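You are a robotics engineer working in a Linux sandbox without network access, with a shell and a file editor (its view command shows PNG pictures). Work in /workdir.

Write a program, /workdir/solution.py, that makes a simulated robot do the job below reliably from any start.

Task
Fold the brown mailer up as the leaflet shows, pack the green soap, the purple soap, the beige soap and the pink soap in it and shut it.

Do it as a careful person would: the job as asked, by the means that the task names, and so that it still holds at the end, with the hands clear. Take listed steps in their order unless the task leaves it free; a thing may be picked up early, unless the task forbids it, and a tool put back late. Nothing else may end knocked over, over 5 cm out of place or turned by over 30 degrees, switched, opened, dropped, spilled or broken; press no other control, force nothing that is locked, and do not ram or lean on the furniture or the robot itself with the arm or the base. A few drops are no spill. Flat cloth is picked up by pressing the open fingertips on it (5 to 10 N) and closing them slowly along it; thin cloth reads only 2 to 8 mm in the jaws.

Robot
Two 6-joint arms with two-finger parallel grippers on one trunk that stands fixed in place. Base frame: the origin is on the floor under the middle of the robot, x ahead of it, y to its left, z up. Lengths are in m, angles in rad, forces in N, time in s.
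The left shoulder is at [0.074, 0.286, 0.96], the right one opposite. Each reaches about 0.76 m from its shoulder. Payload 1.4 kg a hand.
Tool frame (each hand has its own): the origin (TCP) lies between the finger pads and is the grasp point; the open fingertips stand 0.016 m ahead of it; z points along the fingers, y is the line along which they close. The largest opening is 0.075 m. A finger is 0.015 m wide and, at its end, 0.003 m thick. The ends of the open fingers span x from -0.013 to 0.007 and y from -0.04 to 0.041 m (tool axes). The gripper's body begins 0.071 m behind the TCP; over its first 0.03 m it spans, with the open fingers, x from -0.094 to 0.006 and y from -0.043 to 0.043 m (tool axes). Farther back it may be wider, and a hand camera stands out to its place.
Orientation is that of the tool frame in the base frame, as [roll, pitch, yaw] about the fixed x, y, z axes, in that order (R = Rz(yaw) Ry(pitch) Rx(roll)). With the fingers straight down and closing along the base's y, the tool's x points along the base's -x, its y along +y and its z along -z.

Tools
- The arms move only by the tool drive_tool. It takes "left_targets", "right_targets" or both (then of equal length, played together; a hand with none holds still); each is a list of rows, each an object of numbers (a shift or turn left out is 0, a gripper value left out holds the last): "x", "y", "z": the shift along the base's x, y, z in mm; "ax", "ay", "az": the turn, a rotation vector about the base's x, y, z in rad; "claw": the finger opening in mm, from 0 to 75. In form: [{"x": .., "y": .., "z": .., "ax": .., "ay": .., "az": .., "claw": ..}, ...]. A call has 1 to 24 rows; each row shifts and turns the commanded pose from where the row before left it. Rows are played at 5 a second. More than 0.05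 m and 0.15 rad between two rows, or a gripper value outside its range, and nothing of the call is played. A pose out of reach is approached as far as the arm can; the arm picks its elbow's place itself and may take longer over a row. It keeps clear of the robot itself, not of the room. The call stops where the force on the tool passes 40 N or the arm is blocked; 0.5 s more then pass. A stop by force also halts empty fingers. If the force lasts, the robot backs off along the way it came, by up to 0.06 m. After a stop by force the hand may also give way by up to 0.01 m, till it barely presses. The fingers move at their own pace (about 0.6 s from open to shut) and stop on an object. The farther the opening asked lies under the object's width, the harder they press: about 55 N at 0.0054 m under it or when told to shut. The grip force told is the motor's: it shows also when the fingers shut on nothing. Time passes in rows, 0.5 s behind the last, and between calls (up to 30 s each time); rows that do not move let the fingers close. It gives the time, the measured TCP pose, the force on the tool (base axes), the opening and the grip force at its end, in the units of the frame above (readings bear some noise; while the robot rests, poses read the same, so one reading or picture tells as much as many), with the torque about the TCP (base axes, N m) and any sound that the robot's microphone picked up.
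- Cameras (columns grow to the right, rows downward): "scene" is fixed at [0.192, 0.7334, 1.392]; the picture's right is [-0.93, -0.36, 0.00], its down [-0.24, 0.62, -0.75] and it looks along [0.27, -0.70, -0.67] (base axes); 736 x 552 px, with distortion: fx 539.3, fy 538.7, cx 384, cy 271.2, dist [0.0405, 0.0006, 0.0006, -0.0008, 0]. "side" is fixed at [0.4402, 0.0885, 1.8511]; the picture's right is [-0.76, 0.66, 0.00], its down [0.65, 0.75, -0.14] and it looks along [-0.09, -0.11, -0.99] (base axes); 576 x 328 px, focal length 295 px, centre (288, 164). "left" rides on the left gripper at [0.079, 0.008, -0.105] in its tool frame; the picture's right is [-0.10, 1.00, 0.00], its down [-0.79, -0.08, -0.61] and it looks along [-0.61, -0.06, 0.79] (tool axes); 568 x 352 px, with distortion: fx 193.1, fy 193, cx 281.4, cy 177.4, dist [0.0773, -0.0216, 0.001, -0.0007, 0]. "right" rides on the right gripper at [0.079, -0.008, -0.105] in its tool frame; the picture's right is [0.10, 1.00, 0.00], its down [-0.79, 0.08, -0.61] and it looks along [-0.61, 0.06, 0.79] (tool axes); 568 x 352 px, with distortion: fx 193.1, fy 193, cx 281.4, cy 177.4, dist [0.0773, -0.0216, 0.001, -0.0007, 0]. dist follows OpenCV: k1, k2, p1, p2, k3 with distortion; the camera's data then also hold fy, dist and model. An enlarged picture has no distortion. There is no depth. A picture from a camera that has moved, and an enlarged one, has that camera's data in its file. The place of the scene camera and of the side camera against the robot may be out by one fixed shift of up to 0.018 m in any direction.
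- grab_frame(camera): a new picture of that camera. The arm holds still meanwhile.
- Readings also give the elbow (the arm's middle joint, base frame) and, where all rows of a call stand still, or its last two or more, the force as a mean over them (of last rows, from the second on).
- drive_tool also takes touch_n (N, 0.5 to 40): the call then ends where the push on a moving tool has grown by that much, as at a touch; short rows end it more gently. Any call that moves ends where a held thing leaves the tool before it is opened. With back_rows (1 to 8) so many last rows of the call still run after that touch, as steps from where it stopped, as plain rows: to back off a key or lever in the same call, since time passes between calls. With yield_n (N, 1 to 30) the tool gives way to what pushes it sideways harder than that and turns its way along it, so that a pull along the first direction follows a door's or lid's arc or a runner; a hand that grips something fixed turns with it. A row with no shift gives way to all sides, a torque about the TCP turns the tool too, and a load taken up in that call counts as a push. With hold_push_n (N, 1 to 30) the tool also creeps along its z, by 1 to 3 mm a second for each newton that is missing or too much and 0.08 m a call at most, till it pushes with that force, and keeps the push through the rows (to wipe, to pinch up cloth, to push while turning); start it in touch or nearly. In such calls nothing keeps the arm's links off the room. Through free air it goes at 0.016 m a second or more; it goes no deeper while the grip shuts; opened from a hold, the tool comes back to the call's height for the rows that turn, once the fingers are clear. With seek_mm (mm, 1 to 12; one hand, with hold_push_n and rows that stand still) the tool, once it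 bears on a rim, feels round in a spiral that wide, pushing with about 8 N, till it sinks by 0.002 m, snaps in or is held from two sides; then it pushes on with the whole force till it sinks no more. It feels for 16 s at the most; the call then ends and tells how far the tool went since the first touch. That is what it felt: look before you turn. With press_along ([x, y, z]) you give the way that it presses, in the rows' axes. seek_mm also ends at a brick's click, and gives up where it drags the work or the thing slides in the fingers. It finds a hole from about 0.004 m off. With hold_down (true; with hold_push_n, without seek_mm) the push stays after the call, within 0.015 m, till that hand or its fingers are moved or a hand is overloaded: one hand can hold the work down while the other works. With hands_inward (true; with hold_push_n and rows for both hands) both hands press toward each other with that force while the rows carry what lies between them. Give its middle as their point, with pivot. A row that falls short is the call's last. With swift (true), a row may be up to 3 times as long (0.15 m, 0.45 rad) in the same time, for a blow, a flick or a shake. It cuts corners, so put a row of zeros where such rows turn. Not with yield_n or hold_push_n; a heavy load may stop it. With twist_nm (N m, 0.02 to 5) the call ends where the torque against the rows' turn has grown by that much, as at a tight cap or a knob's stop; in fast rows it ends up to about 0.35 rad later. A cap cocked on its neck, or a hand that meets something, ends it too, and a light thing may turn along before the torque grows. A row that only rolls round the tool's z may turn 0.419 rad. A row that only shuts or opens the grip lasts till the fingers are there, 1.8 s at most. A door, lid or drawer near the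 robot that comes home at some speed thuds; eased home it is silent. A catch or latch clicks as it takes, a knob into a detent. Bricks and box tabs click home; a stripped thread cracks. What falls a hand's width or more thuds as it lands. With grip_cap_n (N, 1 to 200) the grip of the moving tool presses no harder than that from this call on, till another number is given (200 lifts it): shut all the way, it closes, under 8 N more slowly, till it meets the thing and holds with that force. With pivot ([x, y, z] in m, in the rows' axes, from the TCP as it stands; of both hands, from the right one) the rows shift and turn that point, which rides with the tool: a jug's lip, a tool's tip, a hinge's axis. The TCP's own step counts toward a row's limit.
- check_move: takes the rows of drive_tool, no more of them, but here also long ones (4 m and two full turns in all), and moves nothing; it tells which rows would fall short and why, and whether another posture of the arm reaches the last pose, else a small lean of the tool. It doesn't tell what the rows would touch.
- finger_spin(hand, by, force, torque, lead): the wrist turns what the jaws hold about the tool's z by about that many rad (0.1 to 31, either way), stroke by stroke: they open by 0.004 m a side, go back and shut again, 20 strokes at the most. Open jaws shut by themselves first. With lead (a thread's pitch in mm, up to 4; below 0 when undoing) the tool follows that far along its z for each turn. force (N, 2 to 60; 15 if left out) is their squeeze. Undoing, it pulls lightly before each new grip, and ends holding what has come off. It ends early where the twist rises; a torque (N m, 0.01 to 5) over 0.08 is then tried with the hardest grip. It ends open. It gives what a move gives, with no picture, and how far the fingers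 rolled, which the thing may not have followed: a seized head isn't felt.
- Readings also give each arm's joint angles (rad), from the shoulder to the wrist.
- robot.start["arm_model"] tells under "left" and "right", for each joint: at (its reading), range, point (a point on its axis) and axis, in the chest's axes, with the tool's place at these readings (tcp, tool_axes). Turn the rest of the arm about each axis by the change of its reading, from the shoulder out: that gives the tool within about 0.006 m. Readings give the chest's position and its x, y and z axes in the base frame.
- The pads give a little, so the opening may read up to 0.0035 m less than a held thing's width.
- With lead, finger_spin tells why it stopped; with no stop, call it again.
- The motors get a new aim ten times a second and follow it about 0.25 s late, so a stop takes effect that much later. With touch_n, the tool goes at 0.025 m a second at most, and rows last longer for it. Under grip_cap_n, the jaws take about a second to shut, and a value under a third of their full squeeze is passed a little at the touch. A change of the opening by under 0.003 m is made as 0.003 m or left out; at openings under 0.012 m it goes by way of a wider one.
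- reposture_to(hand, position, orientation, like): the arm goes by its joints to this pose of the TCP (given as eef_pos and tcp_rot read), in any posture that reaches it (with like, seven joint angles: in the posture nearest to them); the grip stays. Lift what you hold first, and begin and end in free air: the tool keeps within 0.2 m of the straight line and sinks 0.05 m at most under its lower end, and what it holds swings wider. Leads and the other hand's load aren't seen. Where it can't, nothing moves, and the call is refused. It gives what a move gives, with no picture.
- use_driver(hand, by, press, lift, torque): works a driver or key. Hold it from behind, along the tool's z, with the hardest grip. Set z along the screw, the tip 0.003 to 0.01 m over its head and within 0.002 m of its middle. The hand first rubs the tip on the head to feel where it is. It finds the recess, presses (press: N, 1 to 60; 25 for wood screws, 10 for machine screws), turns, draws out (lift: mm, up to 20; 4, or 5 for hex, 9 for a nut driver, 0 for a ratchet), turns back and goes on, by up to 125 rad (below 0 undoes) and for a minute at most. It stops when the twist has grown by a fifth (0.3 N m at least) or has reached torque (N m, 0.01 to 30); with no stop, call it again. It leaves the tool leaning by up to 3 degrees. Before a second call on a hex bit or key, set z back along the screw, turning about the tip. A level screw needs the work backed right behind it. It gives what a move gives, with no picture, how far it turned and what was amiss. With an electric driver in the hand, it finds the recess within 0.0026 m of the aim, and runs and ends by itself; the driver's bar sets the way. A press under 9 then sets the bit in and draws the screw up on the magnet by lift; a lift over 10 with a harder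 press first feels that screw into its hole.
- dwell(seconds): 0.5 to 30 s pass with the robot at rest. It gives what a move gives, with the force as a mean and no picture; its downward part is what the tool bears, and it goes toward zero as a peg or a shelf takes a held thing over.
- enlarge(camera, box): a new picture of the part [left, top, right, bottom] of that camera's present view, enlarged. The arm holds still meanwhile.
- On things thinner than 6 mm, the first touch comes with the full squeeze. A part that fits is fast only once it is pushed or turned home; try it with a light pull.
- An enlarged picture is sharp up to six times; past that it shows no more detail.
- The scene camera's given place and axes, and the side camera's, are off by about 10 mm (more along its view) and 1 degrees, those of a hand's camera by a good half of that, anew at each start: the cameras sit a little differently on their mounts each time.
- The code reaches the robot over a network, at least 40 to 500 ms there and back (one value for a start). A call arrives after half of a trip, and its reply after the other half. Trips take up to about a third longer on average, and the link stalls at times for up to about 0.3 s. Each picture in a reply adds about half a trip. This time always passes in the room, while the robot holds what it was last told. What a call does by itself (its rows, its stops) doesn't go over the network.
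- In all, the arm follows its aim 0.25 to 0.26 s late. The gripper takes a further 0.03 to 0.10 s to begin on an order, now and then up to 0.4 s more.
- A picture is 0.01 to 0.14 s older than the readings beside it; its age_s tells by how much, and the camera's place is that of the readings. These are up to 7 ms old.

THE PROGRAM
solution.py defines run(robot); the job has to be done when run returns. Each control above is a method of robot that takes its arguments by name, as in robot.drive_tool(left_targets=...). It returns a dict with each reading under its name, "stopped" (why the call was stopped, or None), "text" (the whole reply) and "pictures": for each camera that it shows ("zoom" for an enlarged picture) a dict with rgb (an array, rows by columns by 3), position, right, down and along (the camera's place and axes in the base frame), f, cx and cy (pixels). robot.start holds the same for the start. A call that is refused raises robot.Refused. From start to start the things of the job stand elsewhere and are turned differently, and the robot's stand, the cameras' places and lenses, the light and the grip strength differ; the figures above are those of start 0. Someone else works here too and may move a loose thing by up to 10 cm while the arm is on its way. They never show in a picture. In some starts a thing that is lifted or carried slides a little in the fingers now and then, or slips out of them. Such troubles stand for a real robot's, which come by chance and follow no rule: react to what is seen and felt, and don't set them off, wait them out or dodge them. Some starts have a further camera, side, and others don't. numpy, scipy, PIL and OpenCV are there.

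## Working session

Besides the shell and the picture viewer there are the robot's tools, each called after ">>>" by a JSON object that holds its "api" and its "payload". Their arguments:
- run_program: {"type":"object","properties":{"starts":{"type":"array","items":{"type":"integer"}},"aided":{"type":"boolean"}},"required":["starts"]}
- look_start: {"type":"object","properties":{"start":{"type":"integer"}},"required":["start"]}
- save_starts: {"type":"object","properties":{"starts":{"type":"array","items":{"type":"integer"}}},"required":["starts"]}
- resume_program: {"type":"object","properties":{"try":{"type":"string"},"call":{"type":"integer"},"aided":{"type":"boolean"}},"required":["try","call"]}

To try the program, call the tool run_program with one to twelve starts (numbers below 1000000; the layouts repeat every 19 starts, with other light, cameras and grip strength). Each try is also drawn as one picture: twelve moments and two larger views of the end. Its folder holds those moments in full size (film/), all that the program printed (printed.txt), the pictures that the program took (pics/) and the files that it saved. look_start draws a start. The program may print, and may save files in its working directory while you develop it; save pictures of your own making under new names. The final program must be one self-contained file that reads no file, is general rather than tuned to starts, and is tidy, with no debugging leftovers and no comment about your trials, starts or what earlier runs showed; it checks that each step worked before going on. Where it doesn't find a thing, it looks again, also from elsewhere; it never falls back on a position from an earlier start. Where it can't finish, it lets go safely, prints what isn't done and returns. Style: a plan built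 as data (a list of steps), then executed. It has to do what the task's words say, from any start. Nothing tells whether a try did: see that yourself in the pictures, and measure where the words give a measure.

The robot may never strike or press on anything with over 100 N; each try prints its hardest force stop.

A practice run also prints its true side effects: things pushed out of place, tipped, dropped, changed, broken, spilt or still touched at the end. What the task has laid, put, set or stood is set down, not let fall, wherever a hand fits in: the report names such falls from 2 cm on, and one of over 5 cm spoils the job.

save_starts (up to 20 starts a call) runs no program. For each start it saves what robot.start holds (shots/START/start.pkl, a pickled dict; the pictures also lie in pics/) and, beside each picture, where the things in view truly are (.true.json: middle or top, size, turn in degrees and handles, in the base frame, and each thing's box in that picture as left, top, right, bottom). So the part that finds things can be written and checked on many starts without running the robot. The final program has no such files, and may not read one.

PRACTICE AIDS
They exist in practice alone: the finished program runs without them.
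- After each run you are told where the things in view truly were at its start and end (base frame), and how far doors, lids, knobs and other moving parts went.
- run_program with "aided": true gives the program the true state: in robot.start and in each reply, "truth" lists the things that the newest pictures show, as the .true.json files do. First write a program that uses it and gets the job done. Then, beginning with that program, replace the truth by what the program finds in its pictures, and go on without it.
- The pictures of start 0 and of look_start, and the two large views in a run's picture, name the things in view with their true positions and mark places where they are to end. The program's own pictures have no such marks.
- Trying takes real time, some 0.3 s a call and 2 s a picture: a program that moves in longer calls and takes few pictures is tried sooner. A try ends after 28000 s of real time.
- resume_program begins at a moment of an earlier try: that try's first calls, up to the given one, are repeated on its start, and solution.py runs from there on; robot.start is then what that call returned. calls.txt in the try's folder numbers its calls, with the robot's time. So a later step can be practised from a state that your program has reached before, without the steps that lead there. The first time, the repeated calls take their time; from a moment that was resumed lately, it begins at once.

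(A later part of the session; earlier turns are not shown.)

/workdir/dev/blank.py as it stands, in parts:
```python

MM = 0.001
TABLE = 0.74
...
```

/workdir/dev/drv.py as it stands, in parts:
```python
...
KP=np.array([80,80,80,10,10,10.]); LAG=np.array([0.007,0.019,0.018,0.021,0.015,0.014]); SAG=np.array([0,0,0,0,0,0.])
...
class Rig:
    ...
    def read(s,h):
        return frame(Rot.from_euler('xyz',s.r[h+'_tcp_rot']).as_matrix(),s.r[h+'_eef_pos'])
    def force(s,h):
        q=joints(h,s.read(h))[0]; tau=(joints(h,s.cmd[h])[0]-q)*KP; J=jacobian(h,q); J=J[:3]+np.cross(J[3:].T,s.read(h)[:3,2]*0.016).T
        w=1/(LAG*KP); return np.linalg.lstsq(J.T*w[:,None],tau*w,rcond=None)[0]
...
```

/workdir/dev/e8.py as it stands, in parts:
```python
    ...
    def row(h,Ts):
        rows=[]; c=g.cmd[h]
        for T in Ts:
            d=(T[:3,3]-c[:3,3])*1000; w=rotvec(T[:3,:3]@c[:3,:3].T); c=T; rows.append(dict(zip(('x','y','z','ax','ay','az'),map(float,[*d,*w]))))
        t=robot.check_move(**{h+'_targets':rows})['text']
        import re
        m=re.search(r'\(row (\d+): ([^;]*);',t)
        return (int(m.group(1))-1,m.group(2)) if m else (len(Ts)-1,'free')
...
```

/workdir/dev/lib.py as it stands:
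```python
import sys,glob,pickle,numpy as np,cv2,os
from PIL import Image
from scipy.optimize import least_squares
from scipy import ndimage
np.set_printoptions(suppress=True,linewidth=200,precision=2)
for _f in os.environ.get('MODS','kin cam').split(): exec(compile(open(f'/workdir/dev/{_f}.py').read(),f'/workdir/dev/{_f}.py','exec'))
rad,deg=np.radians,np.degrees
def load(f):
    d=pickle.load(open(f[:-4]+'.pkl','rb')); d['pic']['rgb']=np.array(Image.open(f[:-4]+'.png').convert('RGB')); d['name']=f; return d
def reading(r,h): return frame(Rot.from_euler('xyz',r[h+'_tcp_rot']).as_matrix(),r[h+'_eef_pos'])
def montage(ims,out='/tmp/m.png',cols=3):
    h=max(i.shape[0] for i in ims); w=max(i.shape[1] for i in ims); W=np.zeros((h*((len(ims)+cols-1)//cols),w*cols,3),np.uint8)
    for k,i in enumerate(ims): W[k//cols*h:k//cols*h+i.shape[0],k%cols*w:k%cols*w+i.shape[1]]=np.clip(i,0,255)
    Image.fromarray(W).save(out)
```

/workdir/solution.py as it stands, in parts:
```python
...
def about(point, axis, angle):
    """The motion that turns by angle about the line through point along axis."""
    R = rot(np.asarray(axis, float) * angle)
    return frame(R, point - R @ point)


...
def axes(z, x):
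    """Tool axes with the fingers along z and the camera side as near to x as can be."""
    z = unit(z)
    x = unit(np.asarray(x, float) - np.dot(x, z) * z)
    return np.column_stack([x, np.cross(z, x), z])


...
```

>>> {"api": "resume_program", "payload": {"try": "017_start11", "call": 1}}

```text
start 11: the program ran to its end; ended at 13 s after 39 calls; force stops 0; side effects: none; picture: runs/018_start11/film.png
truly, at the start (base frame, m): brown mailer middle [0.373, 0.154, 0.741], turned -109.0 degrees; green soap middle [0.428, -0.239, 0.754], turned 149.0 degrees; brown mailer inside top [0.377, 0.152, 0.742], turned -109.0 degrees; purple soap middle [0.358, -0.204, 0.754], turned 152.0 degrees; beige soap middle [0.396, -0.303, 0.754], turned 155.0 degrees; pink soap middle [0.326, -0.269, 0.754], turned 158.0 degrees; green soap tray middle [0.377, -0.254, 0.745], turned 154.0 degrees; brown mailer right front ear middle [0.261, 0.077, 0.741], turned to -0.0 degrees (shut 90.0, open 0.0); brown mailer right wall top middle [0.327, 0.019, 0.741], turned to 0.0 degrees (shut 90.0, open 0.0); brown mailer right inner wall middle [0.318, -0.008, 0.741], turned to 0.0 degrees (shut 90.0, open 0.0); brown mailer right outer wall middle [0.337, 0.046, 0.741], turned to -0.0 degrees (shut 90.0, open 0.0); brown mailer right back ear middle [0.415, 0.024, 0.741], turned to 0.0 degrees (shut 90.0, open 0.0); brown mailer front wall middle [0.295, 0.18, 0.741], turned to 0.0 degrees (shut 90.0, open 0.0); brown mailer back wall middle [0.451, 0.127, 0.741], turned to -0.0 degrees (shut 90.0, open 0.0); brown mailer right lid wing middle [0.498, 0.009, 0.741], turned to 0.0 degrees (shut 90.0, open 0.0); brown mailer left front ear middle [0.332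, 0.283, 0.741], turned to -0.0 degrees (shut 90.0, open 0.0)
truly, at the end (base frame, m): brown mailer middle [0.373, 0.154, 0.741], turned -109.0 degrees; green soap middle [0.428, -0.239, 0.754], turned 149.0 degrees; brown mailer inside top [0.377, 0.152, 0.742], turned -109.0 degrees; purple soap middle [0.358, -0.204, 0.754], turned 152.0 degrees; beige soap middle [0.396, -0.303, 0.754], turned 155.0 degrees; pink soap middle [0.326, -0.269, 0.754], turned 158.0 degrees; brown mailer right inner wall middle [0.318, -0.008, 0.741], turned to 0.0 degrees (shut 90.0, open 0.0); brown mailer right wall top middle [0.327, 0.019, 0.741], turned to 0.0 degrees (shut 90.0, open 0.0); brown mailer right outer wall middle [0.337, 0.046, 0.741], turned to -0.0 degrees (shut 90.0, open 0.0); brown mailer right back ear middle [0.415, 0.024, 0.741], turned to 0.0 degrees (shut 90.0, open 0.0); brown mailer right front ear middle [0.261, 0.077, 0.741], turned to -0.0 degrees (shut 90.0, open 0.0); brown mailer left front ear middle [0.332, 0.283, 0.741], turned to -0.0 degrees (shut 90.0, open 0.0); brown mailer right lid wing middle [0.498, 0.009, 0.741], turned to 0.0 degrees (shut 90.0, open 0.0); brown mailer left outer wall middle [0.41, 0.261, 0.741], turned to -0.0 degrees (shut 90.0, open 0.0); brown mailer left wall top middle [0.419, 0.288, 0.741], turned to 0.0 degrees (shut 90.0, open 0.0); brown mailer left inner wall middle [0.428, 0.316, 0.741], turned to 0.0 degrees (shut 90.0, open 0.0)
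truly, parts that move: brown mailer right front ear turns from 90 (shut) to 0 (open) degrees: -0 at the start, -0 to -0 on the way, -0 at the end; brown mailer right wall top turns from 90 (shut) to 0 (open) degrees: 0 at the start, 0 to 0 on the way, 0 at the end; brown mailer right inner wall turns from 90 (shut) to 0 (open) degrees: 0 at the start, 0 to 0 on the way, 0 at the end; brown mailer right outer wall turns from 90 (shut) to 0 (open) degrees: -0 at the start, -0 to -0 on the way, -0 at the end; brown mailer right back ear turns from 90 (shut) to 0 (open) degrees: 0 at the start, 0 to 0 on the way, 0 at the end; brown mailer front wall turns from 90 (shut) to 0 (open) degrees: 0 at the start, 0 to 0 on the way, 0 at the end; brown mailer back wall turns from 90 (shut) to 0 (open) degrees: -0 at the start, -0 to -0 on the way, -0 at the end; brown mailer right lid wing turns from 90 (shut) to 0 (open) degrees: 0 at the start, 0 to 0 on the way, 0 at the end
camback 0.76  y0.42: 0.16 robot's body | y0.3: 0.20 robot's body | y0.15: 0.16 robot's body | y0.0: 0.16 robot's body |
camback 0.7  y0.42: 0.26 robot's body | y0.3: 0.26 robot's body | y0.15: 0.26 robot's body | y0.0: 0.26 robot's body |
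camback 0.82  y0.42: 0.16 robot's body | y0.3: 0.22 robot's body | y0.15: 0.16 robot's body | y0.0: 0.16 robot's body |
camback 0.88  y0.42: 0.10 robot's body | y0.3: 0.21 robot's body | y0.15: 0.08 robot's body | y0.0: 0.08 robot's body |
camright 0.76  y0.42: 0.22 robot's body | y0.3: 0.22 robot's body | y0.15: 0.25 he shoulder) | y0.0: 0.36 he shoulder) |
tilt30 0.76  y0.42: 0.30 robot's body | y0.3: 0.30 robot's body | y0.15: 0.30 robot's body | y0.0: 0.30 robot's body |
tiltin 0.76  y0.42: 0.15 robot's body | y0.3: 0.15 robot's body | y0.15: 0.15 robot's body | y0.0: 0.15 robot's body |
roll45 0.76  y0.42: 0.16 robot's body | y0.3: 0.26 robot's body | y0.15: 0.26 robot's body | y0.0: 0.26 robot's body |
par 0.11 the arm would meet the other arm
hi 0.09 the arm would meet the other arm
camtoward 0.09 joint 6 at its end (1 is at the shoulder)
roll30 0.02 the arm would meet the other arm
```

```bash
cd /workdir && mkdir -p dev/old && cp dev/kin.py dev/drv.py dev/e*.py dev/old/ && rm dev/e*.py && cat > dev/kin.py <<'E'
import cv2
import numpy as np
from scipy import ndimage
from scipy.optimize import least_squares
from scipy.spatial.transform import Rotation as Rot

MM, DEG = 0.001, np.pi / 180
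TABLE = 0.74
HANDS = ("left", "right")
OTHER = {"left": "right", "right": "left"}
EX, EY, EZ = np.eye(3)


class Trouble(Exception):
    """A step can't be done as things stand."""


# ---------------------------------------------------------------- geometry

def rot(vector):
    return Rot.from_rotvec(vector).as_matrix()


def rotvec(matrix):
    return Rot.from_matrix(matrix).as_rotvec()


def norm(v):
    return np.linalg.norm(v, axis=-1)


def unit(v):
    v = np.asarray(v, float)
    return v / np.maximum(norm(v), 1e-12)[..., None]


def wrapped(angle, period=2 * np.pi):
    return (angle + period / 2) % period - period / 2


def frame(R=np.eye(3), p=(0, 0, 0)):
    R, p = np.asarray(R), np.asarray(p)
    T = np.zeros(np.broadcast_shapes(R.shape[:-2], p.shape[:-1]) + (4, 4))
    T[..., :3, :3], T[..., :3, 3], T[..., 3, 3] = R, p, 1
    return T


def turned(R, v):
    return (R @ np.asarray(v, float)[..., None])[..., 0]


def inv(T):
    back = np.swapaxes(T[..., :3, :3], -1, -2)
    return frame(back, -turned(back, T[..., :3, 3]))


def apply(T, points):
    """The points (one, or rows of them) moved by each of the motions T."""
    points = np.asarray(points, T.dtype)
    shift = T[..., :3, 3] if points.ndim == 1 else T[..., None, :3, 3]
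    return points @ np.swapaxes(T[..., :3, :3], -1, -2) + shift


def about(point, axis, angle):
    """The motion that turns by angle about the line through point along axis."""
    R = rot(np.asarray(axis, float) * angle)
    return frame(R, point - R @ point)


def shifted(T, d):
    return frame(T[..., :3, :3], T[..., :3, 3] + d)


def blend(A, B, t):
    return frame(rot(t * rotvec(B[:3, :3] @ A[:3, :3].T)) @ A[:3, :3], A[:3, 3] + t * (B[:3, 3] - A[:3, 3]))


def axes(z, x):
    """Tool axes with the fingers along z and the camera side as near to x as can be."""
    z = unit(z)
    x = unit(np.asarray(x, float) - np.dot(x, z) * z)
    return np.column_stack([x, np.cross(z, x), z])


def on_table(x, y, yaw, z=TABLE + MM):
    return frame(rot(EZ * yaw), (x, y, z))


def yaw_of(T):
    return np.arctan2(T[1, 0], T[0, 0])


# ---------------------------------------------------------------- the arms

SHOULDER = {"left": np.array([0.06, 0.3, 0.96]), "right": np.array([0.06, -0.3, 0.96])}
UPPER, FORE, FORE_BEND = 0.264, np.hypot(0.245, 0.06), np.arctan2(0.06, 0.245)
LIMITS = np.array([[-2.58, 2.58], [-1.536, 2.059], [0.035, 3.054], [-1.536, 1.536], [-1.536, 1.536], [-2.059, 2.059]])
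TIP = np.array([0, 0, 0.016])


def joints(hand, T):
    """Joint angles (elbow up) for tool poses T; out of reach, the elbow is straight."""
    x, z = T[..., :3, 0], T[..., :3, 2]
    w = T[..., :3, 3] - 0.044 * x - 0.1663 * z - SHOULDER[hand]
    q1 = np.arctan2(w[..., 1], w[..., 0])
    c, s = np.cos(q1), np.sin(q1)
    zr, zt = z[..., 0] * c + z[..., 1] * s, z[..., 1] * c - z[..., 0] * s
    xr, xt = x[..., 0] * c + x[..., 1] * s, x[..., 1] * c - x[..., 0] * s
    pitch, q5 = np.arctan2(-zr, -z[..., 2]), np.arcsin(np.clip(zt, -1, 1))
    r = np.hypot(w[..., 0], w[..., 1]) + 0.074 * np.sin(pitch) - 0.02
    h = w[..., 2] + 0.074 * np.cos(pitch)
    bend = np.arccos(np.clip((r * r + h * h - UPPER ** 2 - FORE ** 2) / (2 * UPPER * FORE), -1, 1))
    q2 = np.arctan2(r, h) - np.arctan2(FORE * np.sin(bend), UPPER + FORE * np.cos(bend))
    q3 = bend + FORE_BEND
    q6 = np.arctan2(xt / np.maximum(np.cos(q5), 1e-9), x[..., 2] * np.sin(pitch) - xr * np.cos(pitch))
    return np.stack([q1, q2, q3, pitch + np.pi - q2 - q3, q5, q6], -1)


def leeway(q):
    """The least angle by which a joint stays off its stop, or the elbow off being stretched."""
    return np.minimum(np.minimum(q - LIMITS[:, 0], LIMITS[:, 1] - q).min(-1), 0.5 * (q[..., 2] - FORE_BEND - 0.25))


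def chain(hand, q):
    """Tool poses for joint angles q, with a point on each joint's axis and those axes."""
    a1, a2, a3, a4, a5, a6 = np.moveaxis(np.asarray(q)[..., None], -2, 0)
    out, side = np.cos(a1) * EX + np.sin(a1) * EY, np.cos(a1) * EY - np.sin(a1) * EX

    def way(angle):
        return np.sin(angle) * out + np.cos(angle) * EZ
    p1 = SHOULDER[hand] + 0 * out
    p2 = p1 + 0.02 * out
    p3 = p2 + UPPER * way(a2)
    p4 = p3 + FORE * way(a2 + a3 - FORE_BEND)
    down, ahead = way(a2 + a3 + a4), way(a2 + a3 + a4 - np.pi / 2)
    p5 = p4 + 0.074 * down
    z, y = np.cos(a5) * down + np.sin(a5) * side, np.cos(a5) * side - np.sin(a5) * down
    x, y = np.sin(a6) * y - np.cos(a6) * ahead, np.cos(a6) * y + np.sin(a6) * ahead
    T = frame(np.stack([x, y, z], -1), p5 + 0.044 * x + 0.1663 * z)
    return T, np.stack([p1, p2, p3, p4, p5, p5], -2), np.stack([EZ + 0 * out, side, side, side, ahead, z], -2)


def torques(hand, q, force):
    """The joint torques with which the fingertips push with this force."""
    T, points, ways = chain(hand, q)
    return np.cross(ways, apply(T, TIP) - points) @ force


def weight(hand, q):
    """The torques that the arm's own weight puts on its joints."""
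    T, p, ways = chain(hand, q)
    parts = [((p[1] + p[2]) / 2, 1.4, 2), ((p[2] + p[3]) / 2, 1.0, 3), (p[3], 0.4, 3), (p[4], 0.35, 4),
             (apply(T, [-0.035, 0, -0.1]), 0.8, 6)]
    return sum((np.cross(at - p, -9.81 * mass * EZ) * ways).sum(1) * (np.arange(6) < borne_by) for at, mass, borne_by in parts)
E
cat > /tmp/t.py <<'E'
import sys,os; sys.path.insert(0,'/workdir/dev'); os.environ['MODS']='kin cam'
from lib import *
old={}; exec(open('/workdir/dev/old/kin.py').read(),old)
q=np.array([[0.3,0.5,1.7,0.4,-0.6,1.1],[-0.5,0.2,1.2,0.9,0.6,-1.9]])
T,P,W=chain('left',q)
for i in range(2):
    a=old['chain']('left',q[i]); print(abs(a[0]-T[i]).max(),abs(a[1]-P[i]).max(),abs(a[2]-W[i]).max(),abs(joints('left',T[i])-q[i]).max(),weight('left',q[i]))
E
python3 /tmp/t.py
sed -i 's/^MM = 0.001$//; /^TABLE = 0.74$/d' dev/blank.py
cat > /tmp/f6.py <<'E'
import sys,os; sys.path.insert(0,'/workdir/dev'); os.environ['MODS']='kin cam blank'
from lib import *
mounts=pickle.load(open('/tmp/mounts.pkl','rb')); F=pickle.load(open('/tmp/fits.pkl','rb')); KP=np.array([80,80,80,10,10,10.])
sk=lambda v:np.cross(np.eye(3),v)
def build(OFF):
  D={}
  for o in F:
    if o['inl']<0.9 or np.sqrt(np.diag(o['cov'])[:3].sum())>0.001: continue
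    h=o['h']; T=o['C']@inv(mounts[o['s'],h])@frame(p=[0,0,0.0006]); q=joints(h,reading(o['r'],h)); o0=OFF.get((o['s'],h),np.zeros(6)); Tr,P,Wy=chain(h,q+o0); J=np.vstack([np.cross(Wy,Tr[:3,3]-P).T,Wy.T])
    e=np.r_[T[:3,3]-Tr[:3,3],rotvec(T[:3,:3]@Tr[:3,:3].T)]+J@o0
    mot=(joints(h,o['cmd'])-q)*KP; R=Tr[:3,:3]; G=weight(h,q)
    X=dict(off=J,toolp=np.vstack([R,0*R]),basep=np.eye(6)[:,:3],baser=np.vstack([-sk(Tr[:3,3]-SHOULDER[h]),np.eye(3)])[:,:2],flex=J*(G-mot),gsg=J*np.tanh((G-mot)/(KP*0.003)),gain=J*(q-[0,0.7,1.7,0.5,0,0]),
           yaw=np.r_[np.cross(EZ,Tr[:3,3]-o['M'][:3,3]),EZ][:,None]); X['off0']=X['off'];X['baser0']=X['baser'];X['gain0']=X['gain']
    D.setdefault((o['s'],h),[]).append((e,X,0))
  return D
W=np.r_[[1e3]*3,[200]*3]
pri=dict(off=np.array([0.01,0.015,0.015,0.05,0.02,0.035]),off0=0.01,baser0=0.02,toolp=0.002,basep=0.006,baser=0.008,flex=0.005,gsg=0.003,gain=0.01,gain0=0.01,yaw=0.004)
def run(own,shared,show=False):
    own=own.split(); shared=shared.split(); A=[];b=[];K=[]
    for i,(k,L) in enumerate(D.items()):
        for e,X,p in L:
            a=np.hstack([X[t]*pri[t] for t in own]); n=a.shape[1]; row=np.zeros((6,6*n)); row[:,i*n:i*n+n]=a
            A.append(np.hstack([row]+[X[t]*pri[t] for t in shared])*W[:,None]); b.append(e*W); K.append(i)
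    A=np.array(A);b=np.array(b);K=np.array(K); Hi=np.linalg.inv(np.einsum('nij,nik->jk',A,A)+0.36*np.eye(A.shape[2])); x=Hi@np.einsum('nij,ni->j',A,b)
    E=np.array([np.linalg.solve(np.eye(6)-a@Hi@a.T,bb-a@x) for a,bb in zip(A,b)])
    print(own,shared,*['%.1f/%.2f'%(np.sqrt((E[K==i,:3]**2).sum(1).mean()),deg(np.sqrt((E[K==i,3:]**2).sum(1).mean())/200)) for i in range(6)],'all %.2f'%np.sqrt((E**2).mean()))
    if show:
        i=0
        for k in list(D)+['shared']:
            s=''
            for t in (shared if k=='shared' else own):
                m=X[t].shape[1]; s+=f' {t}{np.round(x[i:i+m]*pri[t]*1e3,1)}'; i+=m
            print(k,s)
    return {k:x[i*n:i*n+6]*pri['off'] for i,k in enumerate(D)}
D=build({}); OFF=run('off basep baser yaw','flex gsg toolp'); D=build(OFF)
run('off basep baser yaw','flex gsg toolp baser0 off0',True); run('off basep baser yaw gain','flex gsg toolp baser0 off0',True)
E
python3 /tmp/f6.py
```

```text
3.3306690738754696e-16 2.220446049250313e-16 2.220446049250313e-16 2.220446049250313e-16 [ 0.    9.37  5.34  0.64  0.21 -0.02]
2.220446049250313e-16 1.3877787807814457e-17 2.220446049250313e-16 6.661338147750939e-16 [ 0.    7.31  5.64  0.99 -0.16  0.06]
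['off', 'basep', 'baser', 'yaw'] ['flex', 'gsg', 'toolp'] 0.9/0.21 1.6/0.26 1.0/0.30 1.0/0.36 1.3/0.36 1.1/0.22 all 0.63
['off', 'basep', 'baser', 'yaw'] ['flex', 'gsg', 'toolp', 'baser0', 'off0'] 0.9/0.22 1.6/0.26 1.0/0.31 1.0/0.37 1.3/0.37 1.0/0.23 all 0.63
(2, 'left')  off[  2.3  -9.7   4.3 -34.7 -16.2  36.2] basep[-5.9  0.1 -1.2] baser[0.7 9. ] yaw[0.6]
(2, 'right')  off[ 0.3 13.   2.1 47.6  0.1 -1. ] basep[ 9.   1.1 -4.3] baser[ 4.6 -9.2] yaw[1.5]
(11, 'left')  off[-3.1 -5.1  5.3 -1.6 11.4 -8.1] basep[ 1.  -0.1 -4.4] baser[-3.8 -1. ] yaw[-0.1]
(11, 'right')  off[ -1.8  12.1  -7.2 -51.1   8.8  24.2] basep[-13.3  -0.3   0.1] baser[-3.6 -5.6] yaw[-2.3]
(16, 'left')  off[ -5.8  -3.5   8.1 -69.4   3.7 -60. ] basep[-13.3   3.3  -1.4] baser[-0.4 -2.3] yaw[-0.7]
(16, 'right')  off[  8.8   0.6  -2.2 -16.5 -23.1 -40.9] basep[-2.1  3.3 -2.4] baser[3.  5.8] yaw[0.6]
shared  flex[0.2 0.6 0.6 4.6 2.7 0.8] gsg[3.1 1.6 1.1 0.8 1.5 0.7] toolp[-0.5  0.  -1.4] baser0[  3.1 -20.6] off0[ 0.5  3.3  4.6 -5.  -3.8 -4. ]
['off', 'basep', 'baser', 'yaw', 'gain'] ['flex', 'gsg', 'toolp', 'baser0', 'off0'] 0.9/0.21 1.5/0.26 1.0/0.30 0.9/0.37 1.0/0.35 1.0/0.23 all 0.60
(2, 'left')  off[ -0.4  -6.5   3.6 -33.1 -16.4  37.1] basep[-6.3 -0.  -1.6] baser[2.  5.9] yaw[0.2] gain[-2.9 -0.2 -2.1 -3.5 -3.   1.6]
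(2, 'right')  off[ 2.7 12.2 -0.4 48.5  0.3 -2.3] basep[ 8.3  1.2 -4. ] baser[ 3.2 -7.5] yaw[1.8] gain[-6.5 -5.2 -5.1 -5.6 -3.2  0.9]
(11, 'left')  off[-5.6 -6.8  6.6  1.8 11.4 -8.5] basep[ 1.1 -0.2 -5.4] baser[-1.8 -2.5] yaw[-0.5] gain[-1.7 -0.6 -5.3 -7.6 -1.5  0.4]
(11, 'right')  off[  2.8  11.1  -8.7 -53.    8.6  23.6] basep[-13.7  -0.7   1.1] baser[-6.6 -2.8] yaw[-1.9] gain[-7.8 -0.5  1.4  3.2 -0.1  1.6]
(16, 'left')  off[ -8.   -8.2  12.3 -68.2   3.2 -58.7] basep[-13.2   2.8  -1.9] baser[ 2.2 -1.6] yaw[-1.] gain[-5.3 -3.4 -8.4 -9.  -3.8  0.5]
(16, 'right')  off[ 10.7   1.6  -3.5 -17.4 -22.  -40.5] basep[-2.5  3.2 -1.7] baser[1.2 5.5] yaw[0.8] gain[-4.9 -3.  -1.6 -0.1 -0.7 -0.5]
shared  flex[0.2 0.6 0.4 3.4 2.8 0.2] gsg[3.  1.6 1.8 0.9 1.3 1.2] toolp[-0.6  0.1 -1.5] baser0[  1.3 -18.7] off0[ 2.2  1.5  4.4 -4.9 -3.7 -4. ]
```

```bash
cd /workdir; ls; ls dev dev/old; ls runs; cat dev/kin.py
```

```text
dev
pics
runs
shots
solution.py
start0
dev:
blank.py
cam.py
drv.py
kin.py
last.sh
lib.py
mk.sh
mont.py
old
plot.py

dev/old:
drv.py
e1.py
e2.py
e3.py
e4.py
e5.py
e6.py
e7.py
e8.py
kin.py
002_start0
003_start0
004_start5
005_start11
006_start11
006_start5
007_start11
008_start11
009_start11
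010_start11
011_start11
012_start11
012_start16
012_start2
013_start1
014_start1
015_start1
016_start1
017_start11
018_start11
import cv2
import numpy as np
from scipy import ndimage
from scipy.optimize import least_squares
from scipy.spatial.transform import Rotation as Rot

MM, DEG = 0.001, np.pi / 180
TABLE = 0.74
HANDS = ("left", "right")
OTHER = {"left": "right", "right": "left"}
EX, EY, EZ = np.eye(3)


class Trouble(Exception):
    """A step can't be done as things stand."""


# ---------------------------------------------------------------- geometry

def rot(vector):
    return Rot.from_rotvec(vector).as_matrix()


def rotvec(matrix):
    return Rot.from_matrix(matrix).as_rotvec()


def norm(v):
    return np.linalg.norm(v, axis=-1)


def unit(v):
    v = np.asarray(v, float)
    return v / np.maximum(norm(v), 1e-12)[..., None]


def wrapped(angle, period=2 * np.pi):
    return (angle + period / 2) % period - period / 2


def frame(R=np.eye(3), p=(0, 0, 0)):
    R, p = np.asarray(R), np.asarray(p)
    T = np.zeros(np.broadcast_shapes(R.shape[:-2], p.shape[:-1]) + (4, 4))
    T[..., :3, :3], T[..., :3, 3], T[..., 3, 3] = R, p, 1
    return T


def turned(R, v):
    return (R @ np.asarray(v, float)[..., None])[..., 0]


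def inv(T):
    back = np.swapaxes(T[..., :3, :3], -1, -2)
    return frame(back, -turned(back, T[..., :3, 3]))


def apply(T, points):
    """The points (one, or rows of them) moved by each of the motions T."""
    points = np.asarray(points, T.dtype)
    shift = T[..., :3, 3] if points.ndim == 1 else T[..., None, :3, 3]
    return points @ np.swapaxes(T[..., :3, :3], -1, -2) + shift


def about(point, axis, angle):
    """The motion that turns by angle about the line through point along axis."""
    R = rot(np.asarray(axis, float) * angle)
    return frame(R, point - R @ point)


def shifted(T, d):
    return frame(T[..., :3, :3], T[..., :3, 3] + d)


def blend(A, B, t):
    return frame(rot(t * rotvec(B[:3, :3] @ A[:3, :3].T)) @ A[:3, :3], A[:3, 3] + t * (B[:3, 3] - A[:3, 3]))


def axes(z, x):
    """Tool axes with the fingers along z and the camera side as near to x as can be."""
    z = unit(z)
    x = unit(np.asarray(x, float) - np.dot(x, z) * z)
    return np.column_stack([x, np.cross(z, x), z])


def on_table(x, y, yaw, z=TABLE + MM):
    return frame(rot(EZ * yaw), (x, y, z))


def yaw_of(T):
    return np.arctan2(T[1, 0], T[0, 0])


# ---------------------------------------------------------------- the arms

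SHOULDER = {"left": np.array([0.06, 0.3, 0.96]), "right": np.array([0.06, -0.3, 0.96])}
UPPER, FORE, FORE_BEND = 0.264, np.hypot(0.245, 0.06), np.arctan2(0.06, 0.245)
LIMITS = np.array([[-2.58, 2.58], [-1.536, 2.059], [0.035, 3.054], [-1.536, 1.536], [-1.536, 1.536], [-2.059, 2.059]])
TIP = np.array([0, 0, 0.016])


def joints(hand, T):
    """Joint angles (elbow up) for tool poses T; out of reach, the elbow is straight."""
    x, z = T[..., :3, 0], T[..., :3, 2]
    w = T[..., :3, 3] - 0.044 * x - 0.1663 * z - SHOULDER[hand]
    q1 = np.arctan2(w[..., 1], w[..., 0])
    c, s = np.cos(q1), np.sin(q1)
    zr, zt = z[..., 0] * c + z[..., 1] * s, z[..., 1] * c - z[..., 0] * s
    xr, xt = x[..., 0] * c + x[..., 1] * s, x[..., 1] * c - x[..., 0] * s
    pitch, q5 = np.arctan2(-zr, -z[..., 2]), np.arcsin(np.clip(zt, -1, 1))
    r = np.hypot(w[..., 0], w[..., 1]) + 0.074 * np.sin(pitch) - 0.02
    h = w[..., 2] + 0.074 * np.cos(pitch)
    bend = np.arccos(np.clip((r * r + h * h - UPPER ** 2 - FORE ** 2) / (2 * UPPER * FORE), -1, 1))
    q2 = np.arctan2(r, h) - np.arctan2(FORE * np.sin(bend), UPPER + FORE * np.cos(bend))
    q3 = bend + FORE_BEND
    q6 = np.arctan2(xt / np.maximum(np.cos(q5), 1e-9), x[..., 2] * np.sin(pitch) - xr * np.cos(pitch))
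    return np.stack([q1, q2, q3, pitch + np.pi - q2 - q3, q5, q6], -1)


def leeway(q):
    """The least angle by which a joint stays off its stop, or the elbow off being stretched."""
    return np.minimum(np.minimum(q - LIMITS[:, 0], LIMITS[:, 1] - q).min(-1), 0.5 * (q[..., 2] - FORE_BEND - 0.25))


def chain(hand, q):
    """Tool poses for joint angles q, with a point on each joint's axis and those axes."""
    a1, a2, a3, a4, a5, a6 = np.moveaxis(np.asarray(q)[..., None], -2, 0)
    out, side = np.cos(a1) * EX + np.sin(a1) * EY, np.cos(a1) * EY - np.sin(a1) * EX

    def way(angle):
        return np.sin(angle) * out + np.cos(angle) * EZ
    p1 = SHOULDER[hand] + 0 * out
    p2 = p1 + 0.02 * out
    p3 = p2 + UPPER * way(a2)
    p4 = p3 + FORE * way(a2 + a3 - FORE_BEND)
    down, ahead = way(a2 + a3 + a4), way(a2 + a3 + a4 - np.pi / 2)
    p5 = p4 + 0.074 * down
    z, y = np.cos(a5) * down + np.sin(a5) * side, np.cos(a5) * side - np.sin(a5) * down
    x, y = np.sin(a6) * y - np.cos(a6) * ahead, np.cos(a6) * y + np.sin(a6) * ahead
    T = frame(np.stack([x, y, z], -1), p5 + 0.044 * x + 0.1663 * z)
    return T, np.stack([p1, p2, p3, p4, p5, p5], -2), np.stack([EZ + 0 * out, side, side, side, ahead, z], -2)


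def torques(hand, q, force):
    """The joint torques with which the fingertips push with this force."""
    T, points, ways = chain(hand, q)
    return np.cross(ways, apply(T, TIP) - points) @ force


def weight(hand, q):
    """The torques that the arm's own weight puts on its joints."""
    T, p, ways = chain(hand, q)
    parts = [((p[1] + p[2]) / 2, 1.4, 2), ((p[2] + p[3]) / 2, 1.0, 3), (p[3], 0.4, 3), (p[4], 0.35, 4),
             (apply(T, [-0.035, 0, -0.1]), 0.8, 6)]
    return sum((np.cross(at - p, -9.81 * mass * EZ) * ways).sum(1) * (np.arange(6) < borne_by) for at, mass, borne_by in parts)
```

```bash
cd /workdir; cat dev/cam.py dev/blank.py dev/lib.py dev/mk.sh dev/last.sh dev/mont.py
```

```text
class View:
    """A picture with its lens and the pose (camera to base) that came with it."""

    def __init__(self, picture):
        self.rgb = np.asarray(picture["rgb"])[..., :3].astype(np.float32)
        self.size = np.array(self.rgb.shape[1::-1])
        self.focal = np.array([picture["f"], picture.get("fy", picture["f"])])
        self.centre = np.array([picture["cx"], picture["cy"]])
        self.dist = np.asarray(picture.get("dist", np.zeros(5)), float)
        turn = Rot.from_matrix(np.column_stack([picture[k] for k in ("right", "down", "along")])).as_matrix()
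        self.pose = frame(turn, picture["position"])

    def pixels(self, p):
        """Pixels of points given in the camera's axes; those that it can't see land far outside."""
        k1, k2, p1, p2, k3 = self.dist
        depth = np.maximum(p[..., 2], 1e-4)
        x, y = p[..., 0] / depth, p[..., 1] / depth
        r2 = np.minimum(x * x + y * y, 3.2)
        gain = 1 + r2 * (k1 + r2 * (k2 + r2 * k3))
        u = x * gain + 2 * p1 * x * y + p2 * (r2 + 2 * x * x)
        v = y * gain + 2 * p2 * x * y + p1 * (r2 + 2 * y * y)
        return np.clip(np.stack([u, v], -1), -20, 20) * self.focal + self.centre

    def project(self, points, pose=None):
        return self.pixels(apply(inv(self.pose if pose is None else pose), points))

    def rays(self, uv):
        """Directions in the camera's axes through these pixels."""
        K = np.array([[self.focal[0], 0, self.centre[0]], [0, self.focal[1], self.centre[1]], [0, 0, 1]])
        xy = cv2.undistortPoints(np.asarray(uv, float).reshape(-1, 1, 2), K, self.dist)[:, 0]
        return np.column_stack([xy, np.ones(len(xy))])

    def on_level(self, uv, z):
        """Where the rays through these pixels meet the level plane at height z."""
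        ways = self.rays(uv) @ self.pose[:3, :3].T
        return self.pose[:3, 3] + ways * ((z - self.pose[2, 3]) / np.minimum(ways[:, 2:], -1e-6))

    def holds(self, uv, border=2):
        return np.all((uv >= border) & (uv <= self.size - 1 - border), -1)


def sample(image, uv):
    uv = np.atleast_2d(uv).astype(np.float32)
    grid = uv if uv.ndim == 3 else uv[None]
    out = cv2.remap(image, grid[..., 0], grid[..., 1], cv2.INTER_LINEAR, borderMode=cv2.BORDER_REPLICATE)
    return out if uv.ndim == 3 else out[0]


def nudge(T, d):
    """T shifted by d[:3] and turned by d[3:] in its own axes."""
    return T @ frame(rot(d[3:6]), d[:3])


def peak(score, steps):
    """For each row of score, the place of its highest value between the steps, and that value."""
    i = np.clip(score.argmax(1), 1, score.shape[1] - 2)
    a, b, c = (np.take_along_axis(score, (i + k)[:, None], 1)[:, 0] for k in (-1, 0, 1))
    part = np.clip(0.5 * (a - c) / np.minimum(a - 2 * b + c, -1e-9), -1, 1)
    return steps[i] + part * (steps[1] - steps[0]), b



HALF_CARD = 1 * MM
SIDES = {"right": 1, "left": -1}
ENDS = {"back": 1, "front": -1}


def mirrored(half):
    """A panel's outline from its half at x > 0."""
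    return half + [(-x, y) for x, y in half[::-1]]


def cut_panels():
    """The flat blank in mm, x to its right, y to its lid: name -> (parent, crease point, outward way, outline)."""
    arc = np.linspace(0, np.pi / 2, 6)
    notch = [(11 * np.cos(a), -108.3 + 11 * np.sin(a)) for a in arc[:-1]]
    corner = [(49.8 + 23 * np.cos(a), 241.6 + 23 * np.sin(a)) for a in arc]
    panels = {
        "base": (None, None, None, mirrored([(87.1, -56.2), (87.1, 56.2)])),
        "front wall": ("base", (0, -56.2), (0, -1), mirrored([(84, -56.2), (84, -108.3)] + notch)),
        "back wall": ("base", (0, 56.2), (0, 1), mirrored([(84, 56.2), (84, 108.3)])),
        "lid": ("back wall", (0, 108.3), (0, 1), mirrored([(76.8, 108.3), (76.8, 217.6)])),
        "tuck flap": ("lid", (0, 217.6), (0, 1), mirrored([(72.8, 217.6)] + corner)),
    }
    ear = [(84, 58.8), (132, 58.8), (136, 62.8), (136, 90.8), (112, 104.8), (84, 106.3)]
    wing = [(76.8, 110.8), (84, 112.3), (91, 115.7), (98, 122.1), (105.8, 131.5), (113.7, 144.4), (120.7, 157.3),
            (120.7, 196.8), (76.8, 212.1)]
    inner = [(145.5, 53.6), (195.3, 50.5), (195.3, 40.5), (197.7, 38.5), (197.7, 21), (195.3, 19)]
    for side, s in SIDES.items():
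        def add(name, parent, half, both=False, end=1):
            points = half + [(x, -y) for x, y in half[::-1]] if both else half
            panels[f"{side} {name}"] = (parent, (s * half[0][0], 0), (s, 0), [(s * x, end * y) for x, y in points])
        for end, e in ENDS.items():
            add(f"{end} ear", f"{end} wall", ear, end=e)
        add("outer wall", "base", [(87.1, 57), (139.5, 57)], True)
        add("wall top", f"{side} outer wall", [(139.5, 54), (145.5, 53.6)], True)
        add("inner wall", f"{side} wall top", inner, True)
        add("wing", "lid", wing)
    return panels


class Blank:
    """The blank's shape: its panels and creases, and points along the panels' rims."""

    def __init__(self):
        panels = cut_panels()
        self.names = list(panels)
        self.index = {name: i for i, name in enumerate(self.names)}
        self.parent = [self.index.get(p[0]) for p in panels.values()]
        self.crease = np.array([[*(p[1] or (0, 0)), 0] for p in panels.values()]) * MM
        self.outward = np.array([[*(p[2] or (1, 0)), 0] for p in panels.values()], float)
        self.axis = np.cross(self.outward, EZ)
        self.outline = [np.array([[x, y, 0] for x, y in p[3]]) * MM for p in panels.values()]
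        self.map = np.full((1200, 1200), -1, np.int16)
        for i, outline in enumerate(self.outline):
            cv2.fillPoly(self.map, [np.round((outline[:, :2] * 2000 + 600) * 16).astype(np.int32)], i, shift=4)
        points, normals, owners = [], [], []
        for i, outline in enumerate(self.outline):
            after = np.roll(outline, -1, 0)
            turn = np.sign(np.cross(outline, after)[:, 2].sum())
            for a, b in zip(outline, after):
                count = int(np.linalg.norm(b - a) / (4 * MM) + 0.3)
                for t in (np.arange(count) + 0.5) / max(count, 1):
                    points.append(a + t * (b - a))
                    normals.append(np.cross(unit(b - a), EZ) * turn)
                    owners.append(i)
        self.points, self.normals, self.owner = np.array(points), np.array(normals), np.array(owners)
        self.beyond = self.panel_at(self.points + self.normals * 0.9 * MM)

    def panel_at(self, flat):
        cell = np.clip(np.round(flat[..., :2] * 2000 + 600), 0, 1199).astype(int)
        return self.map[cell[..., 1], cell[..., 0]]

    def frames(self, pose, angles):
        """For each panel, the motion from the flat drawing to its place."""
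        out = [pose]
        for i in range(1, len(self.names)):
            out.append(out[self.parent[i]] @ about(self.crease[i], self.axis[i], angles[i]))
        return np.array(out)

    def hits(self, frames, eye, points):
        """For each panel and each ray from eye through a point: how far it goes to meet the panel (1: the point)."""
        R, p = frames[:, :3, :3], frames[:, :3, 3]
        start = np.einsum("ki,kij->kj", eye - p, R)[:, None]
        ways = (points - eye) @ R
        far = -start[..., 2] / np.where(np.abs(ways[..., 2]) < 1e-9, 1e-9, ways[..., 2])
        met = self.panel_at(start + far[..., None] * ways) == np.arange(len(frames))[:, None]
        return np.where(met & (far > 0), far, np.inf)


BLANK = Blank()
import sys,glob,pickle,numpy as np,cv2,os
from PIL import Image
from scipy.optimize import least_squares
from scipy import ndimage
np.set_printoptions(suppress=True,linewidth=200,precision=2)
for _f in os.environ.get('MODS','kin cam').split(): exec(compile(open(f'/workdir/dev/{_f}.py').read(),f'/workdir/dev/{_f}.py','exec'))
rad,deg=np.radians,np.degrees
def load(f):
    d=pickle.load(open(f[:-4]+'.pkl','rb')); d['pic']['rgb']=np.array(Image.open(f[:-4]+'.png').convert('RGB')); d['name']=f; return d
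def reading(r,h): return frame(Rot.from_euler('xyz',r[h+'_tcp_rot']).as_matrix(),r[h+'_eef_pos'])
def montage(ims,out='/tmp/m.png',cols=3):
    h=max(i.shape[0] for i in ims); w=max(i.shape[1] for i in ims); W=np.zeros((h*((len(ims)+cols-1)//cols),w*cols,3),np.uint8)
    for k,i in enumerate(ims): W[k//cols*h:k//cols*h+i.shape[0],k%cols*w:k%cols*w+i.shape[1]]=np.clip(i,0,255)
    Image.fromarray(W).save(out)
#!/bin/bash
cd /workdir; cat dev/kin.py dev/drv.py "$@" > solution.py; python3 -c "import ast;ast.parse(open('solution.py').read())"
#!/bin/bash
rm -f /tmp/m.png; cd /workdir; d=$(ls -d runs/* | tail -1); echo $d; cut -c1-${W:-220} $d/printed.txt | tail -${T:-200}
[ -n "$1" ] && (cd $d; python3 ../../dev/mont.py /tmp/m.png ${C:-4} ${P:-500} $(ls $@))
exit 0
import sys
from PIL import Image,ImageDraw
# usage: mont.py out cols width files...
out,cols,w=sys.argv[1],int(sys.argv[2]),int(sys.argv[3]); fs=sys.argv[4:]
ims=[Image.open(f).convert('RGB') for f in fs]
ims=[i.resize((w,int(i.height*w/i.width)),Image.LANCZOS) for i in ims]
h=max(i.height for i in ims)
W=Image.new('RGB',(w*cols,h*((len(ims)+cols-1)//cols)))
for k,(i,f) in enumerate(zip(ims,fs)):
    ImageDraw.Draw(i).text((3,3),f.split('/')[-1],fill='red'); W.paste(i,(k%cols*w,k//cols*h))
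W.save(out)
```

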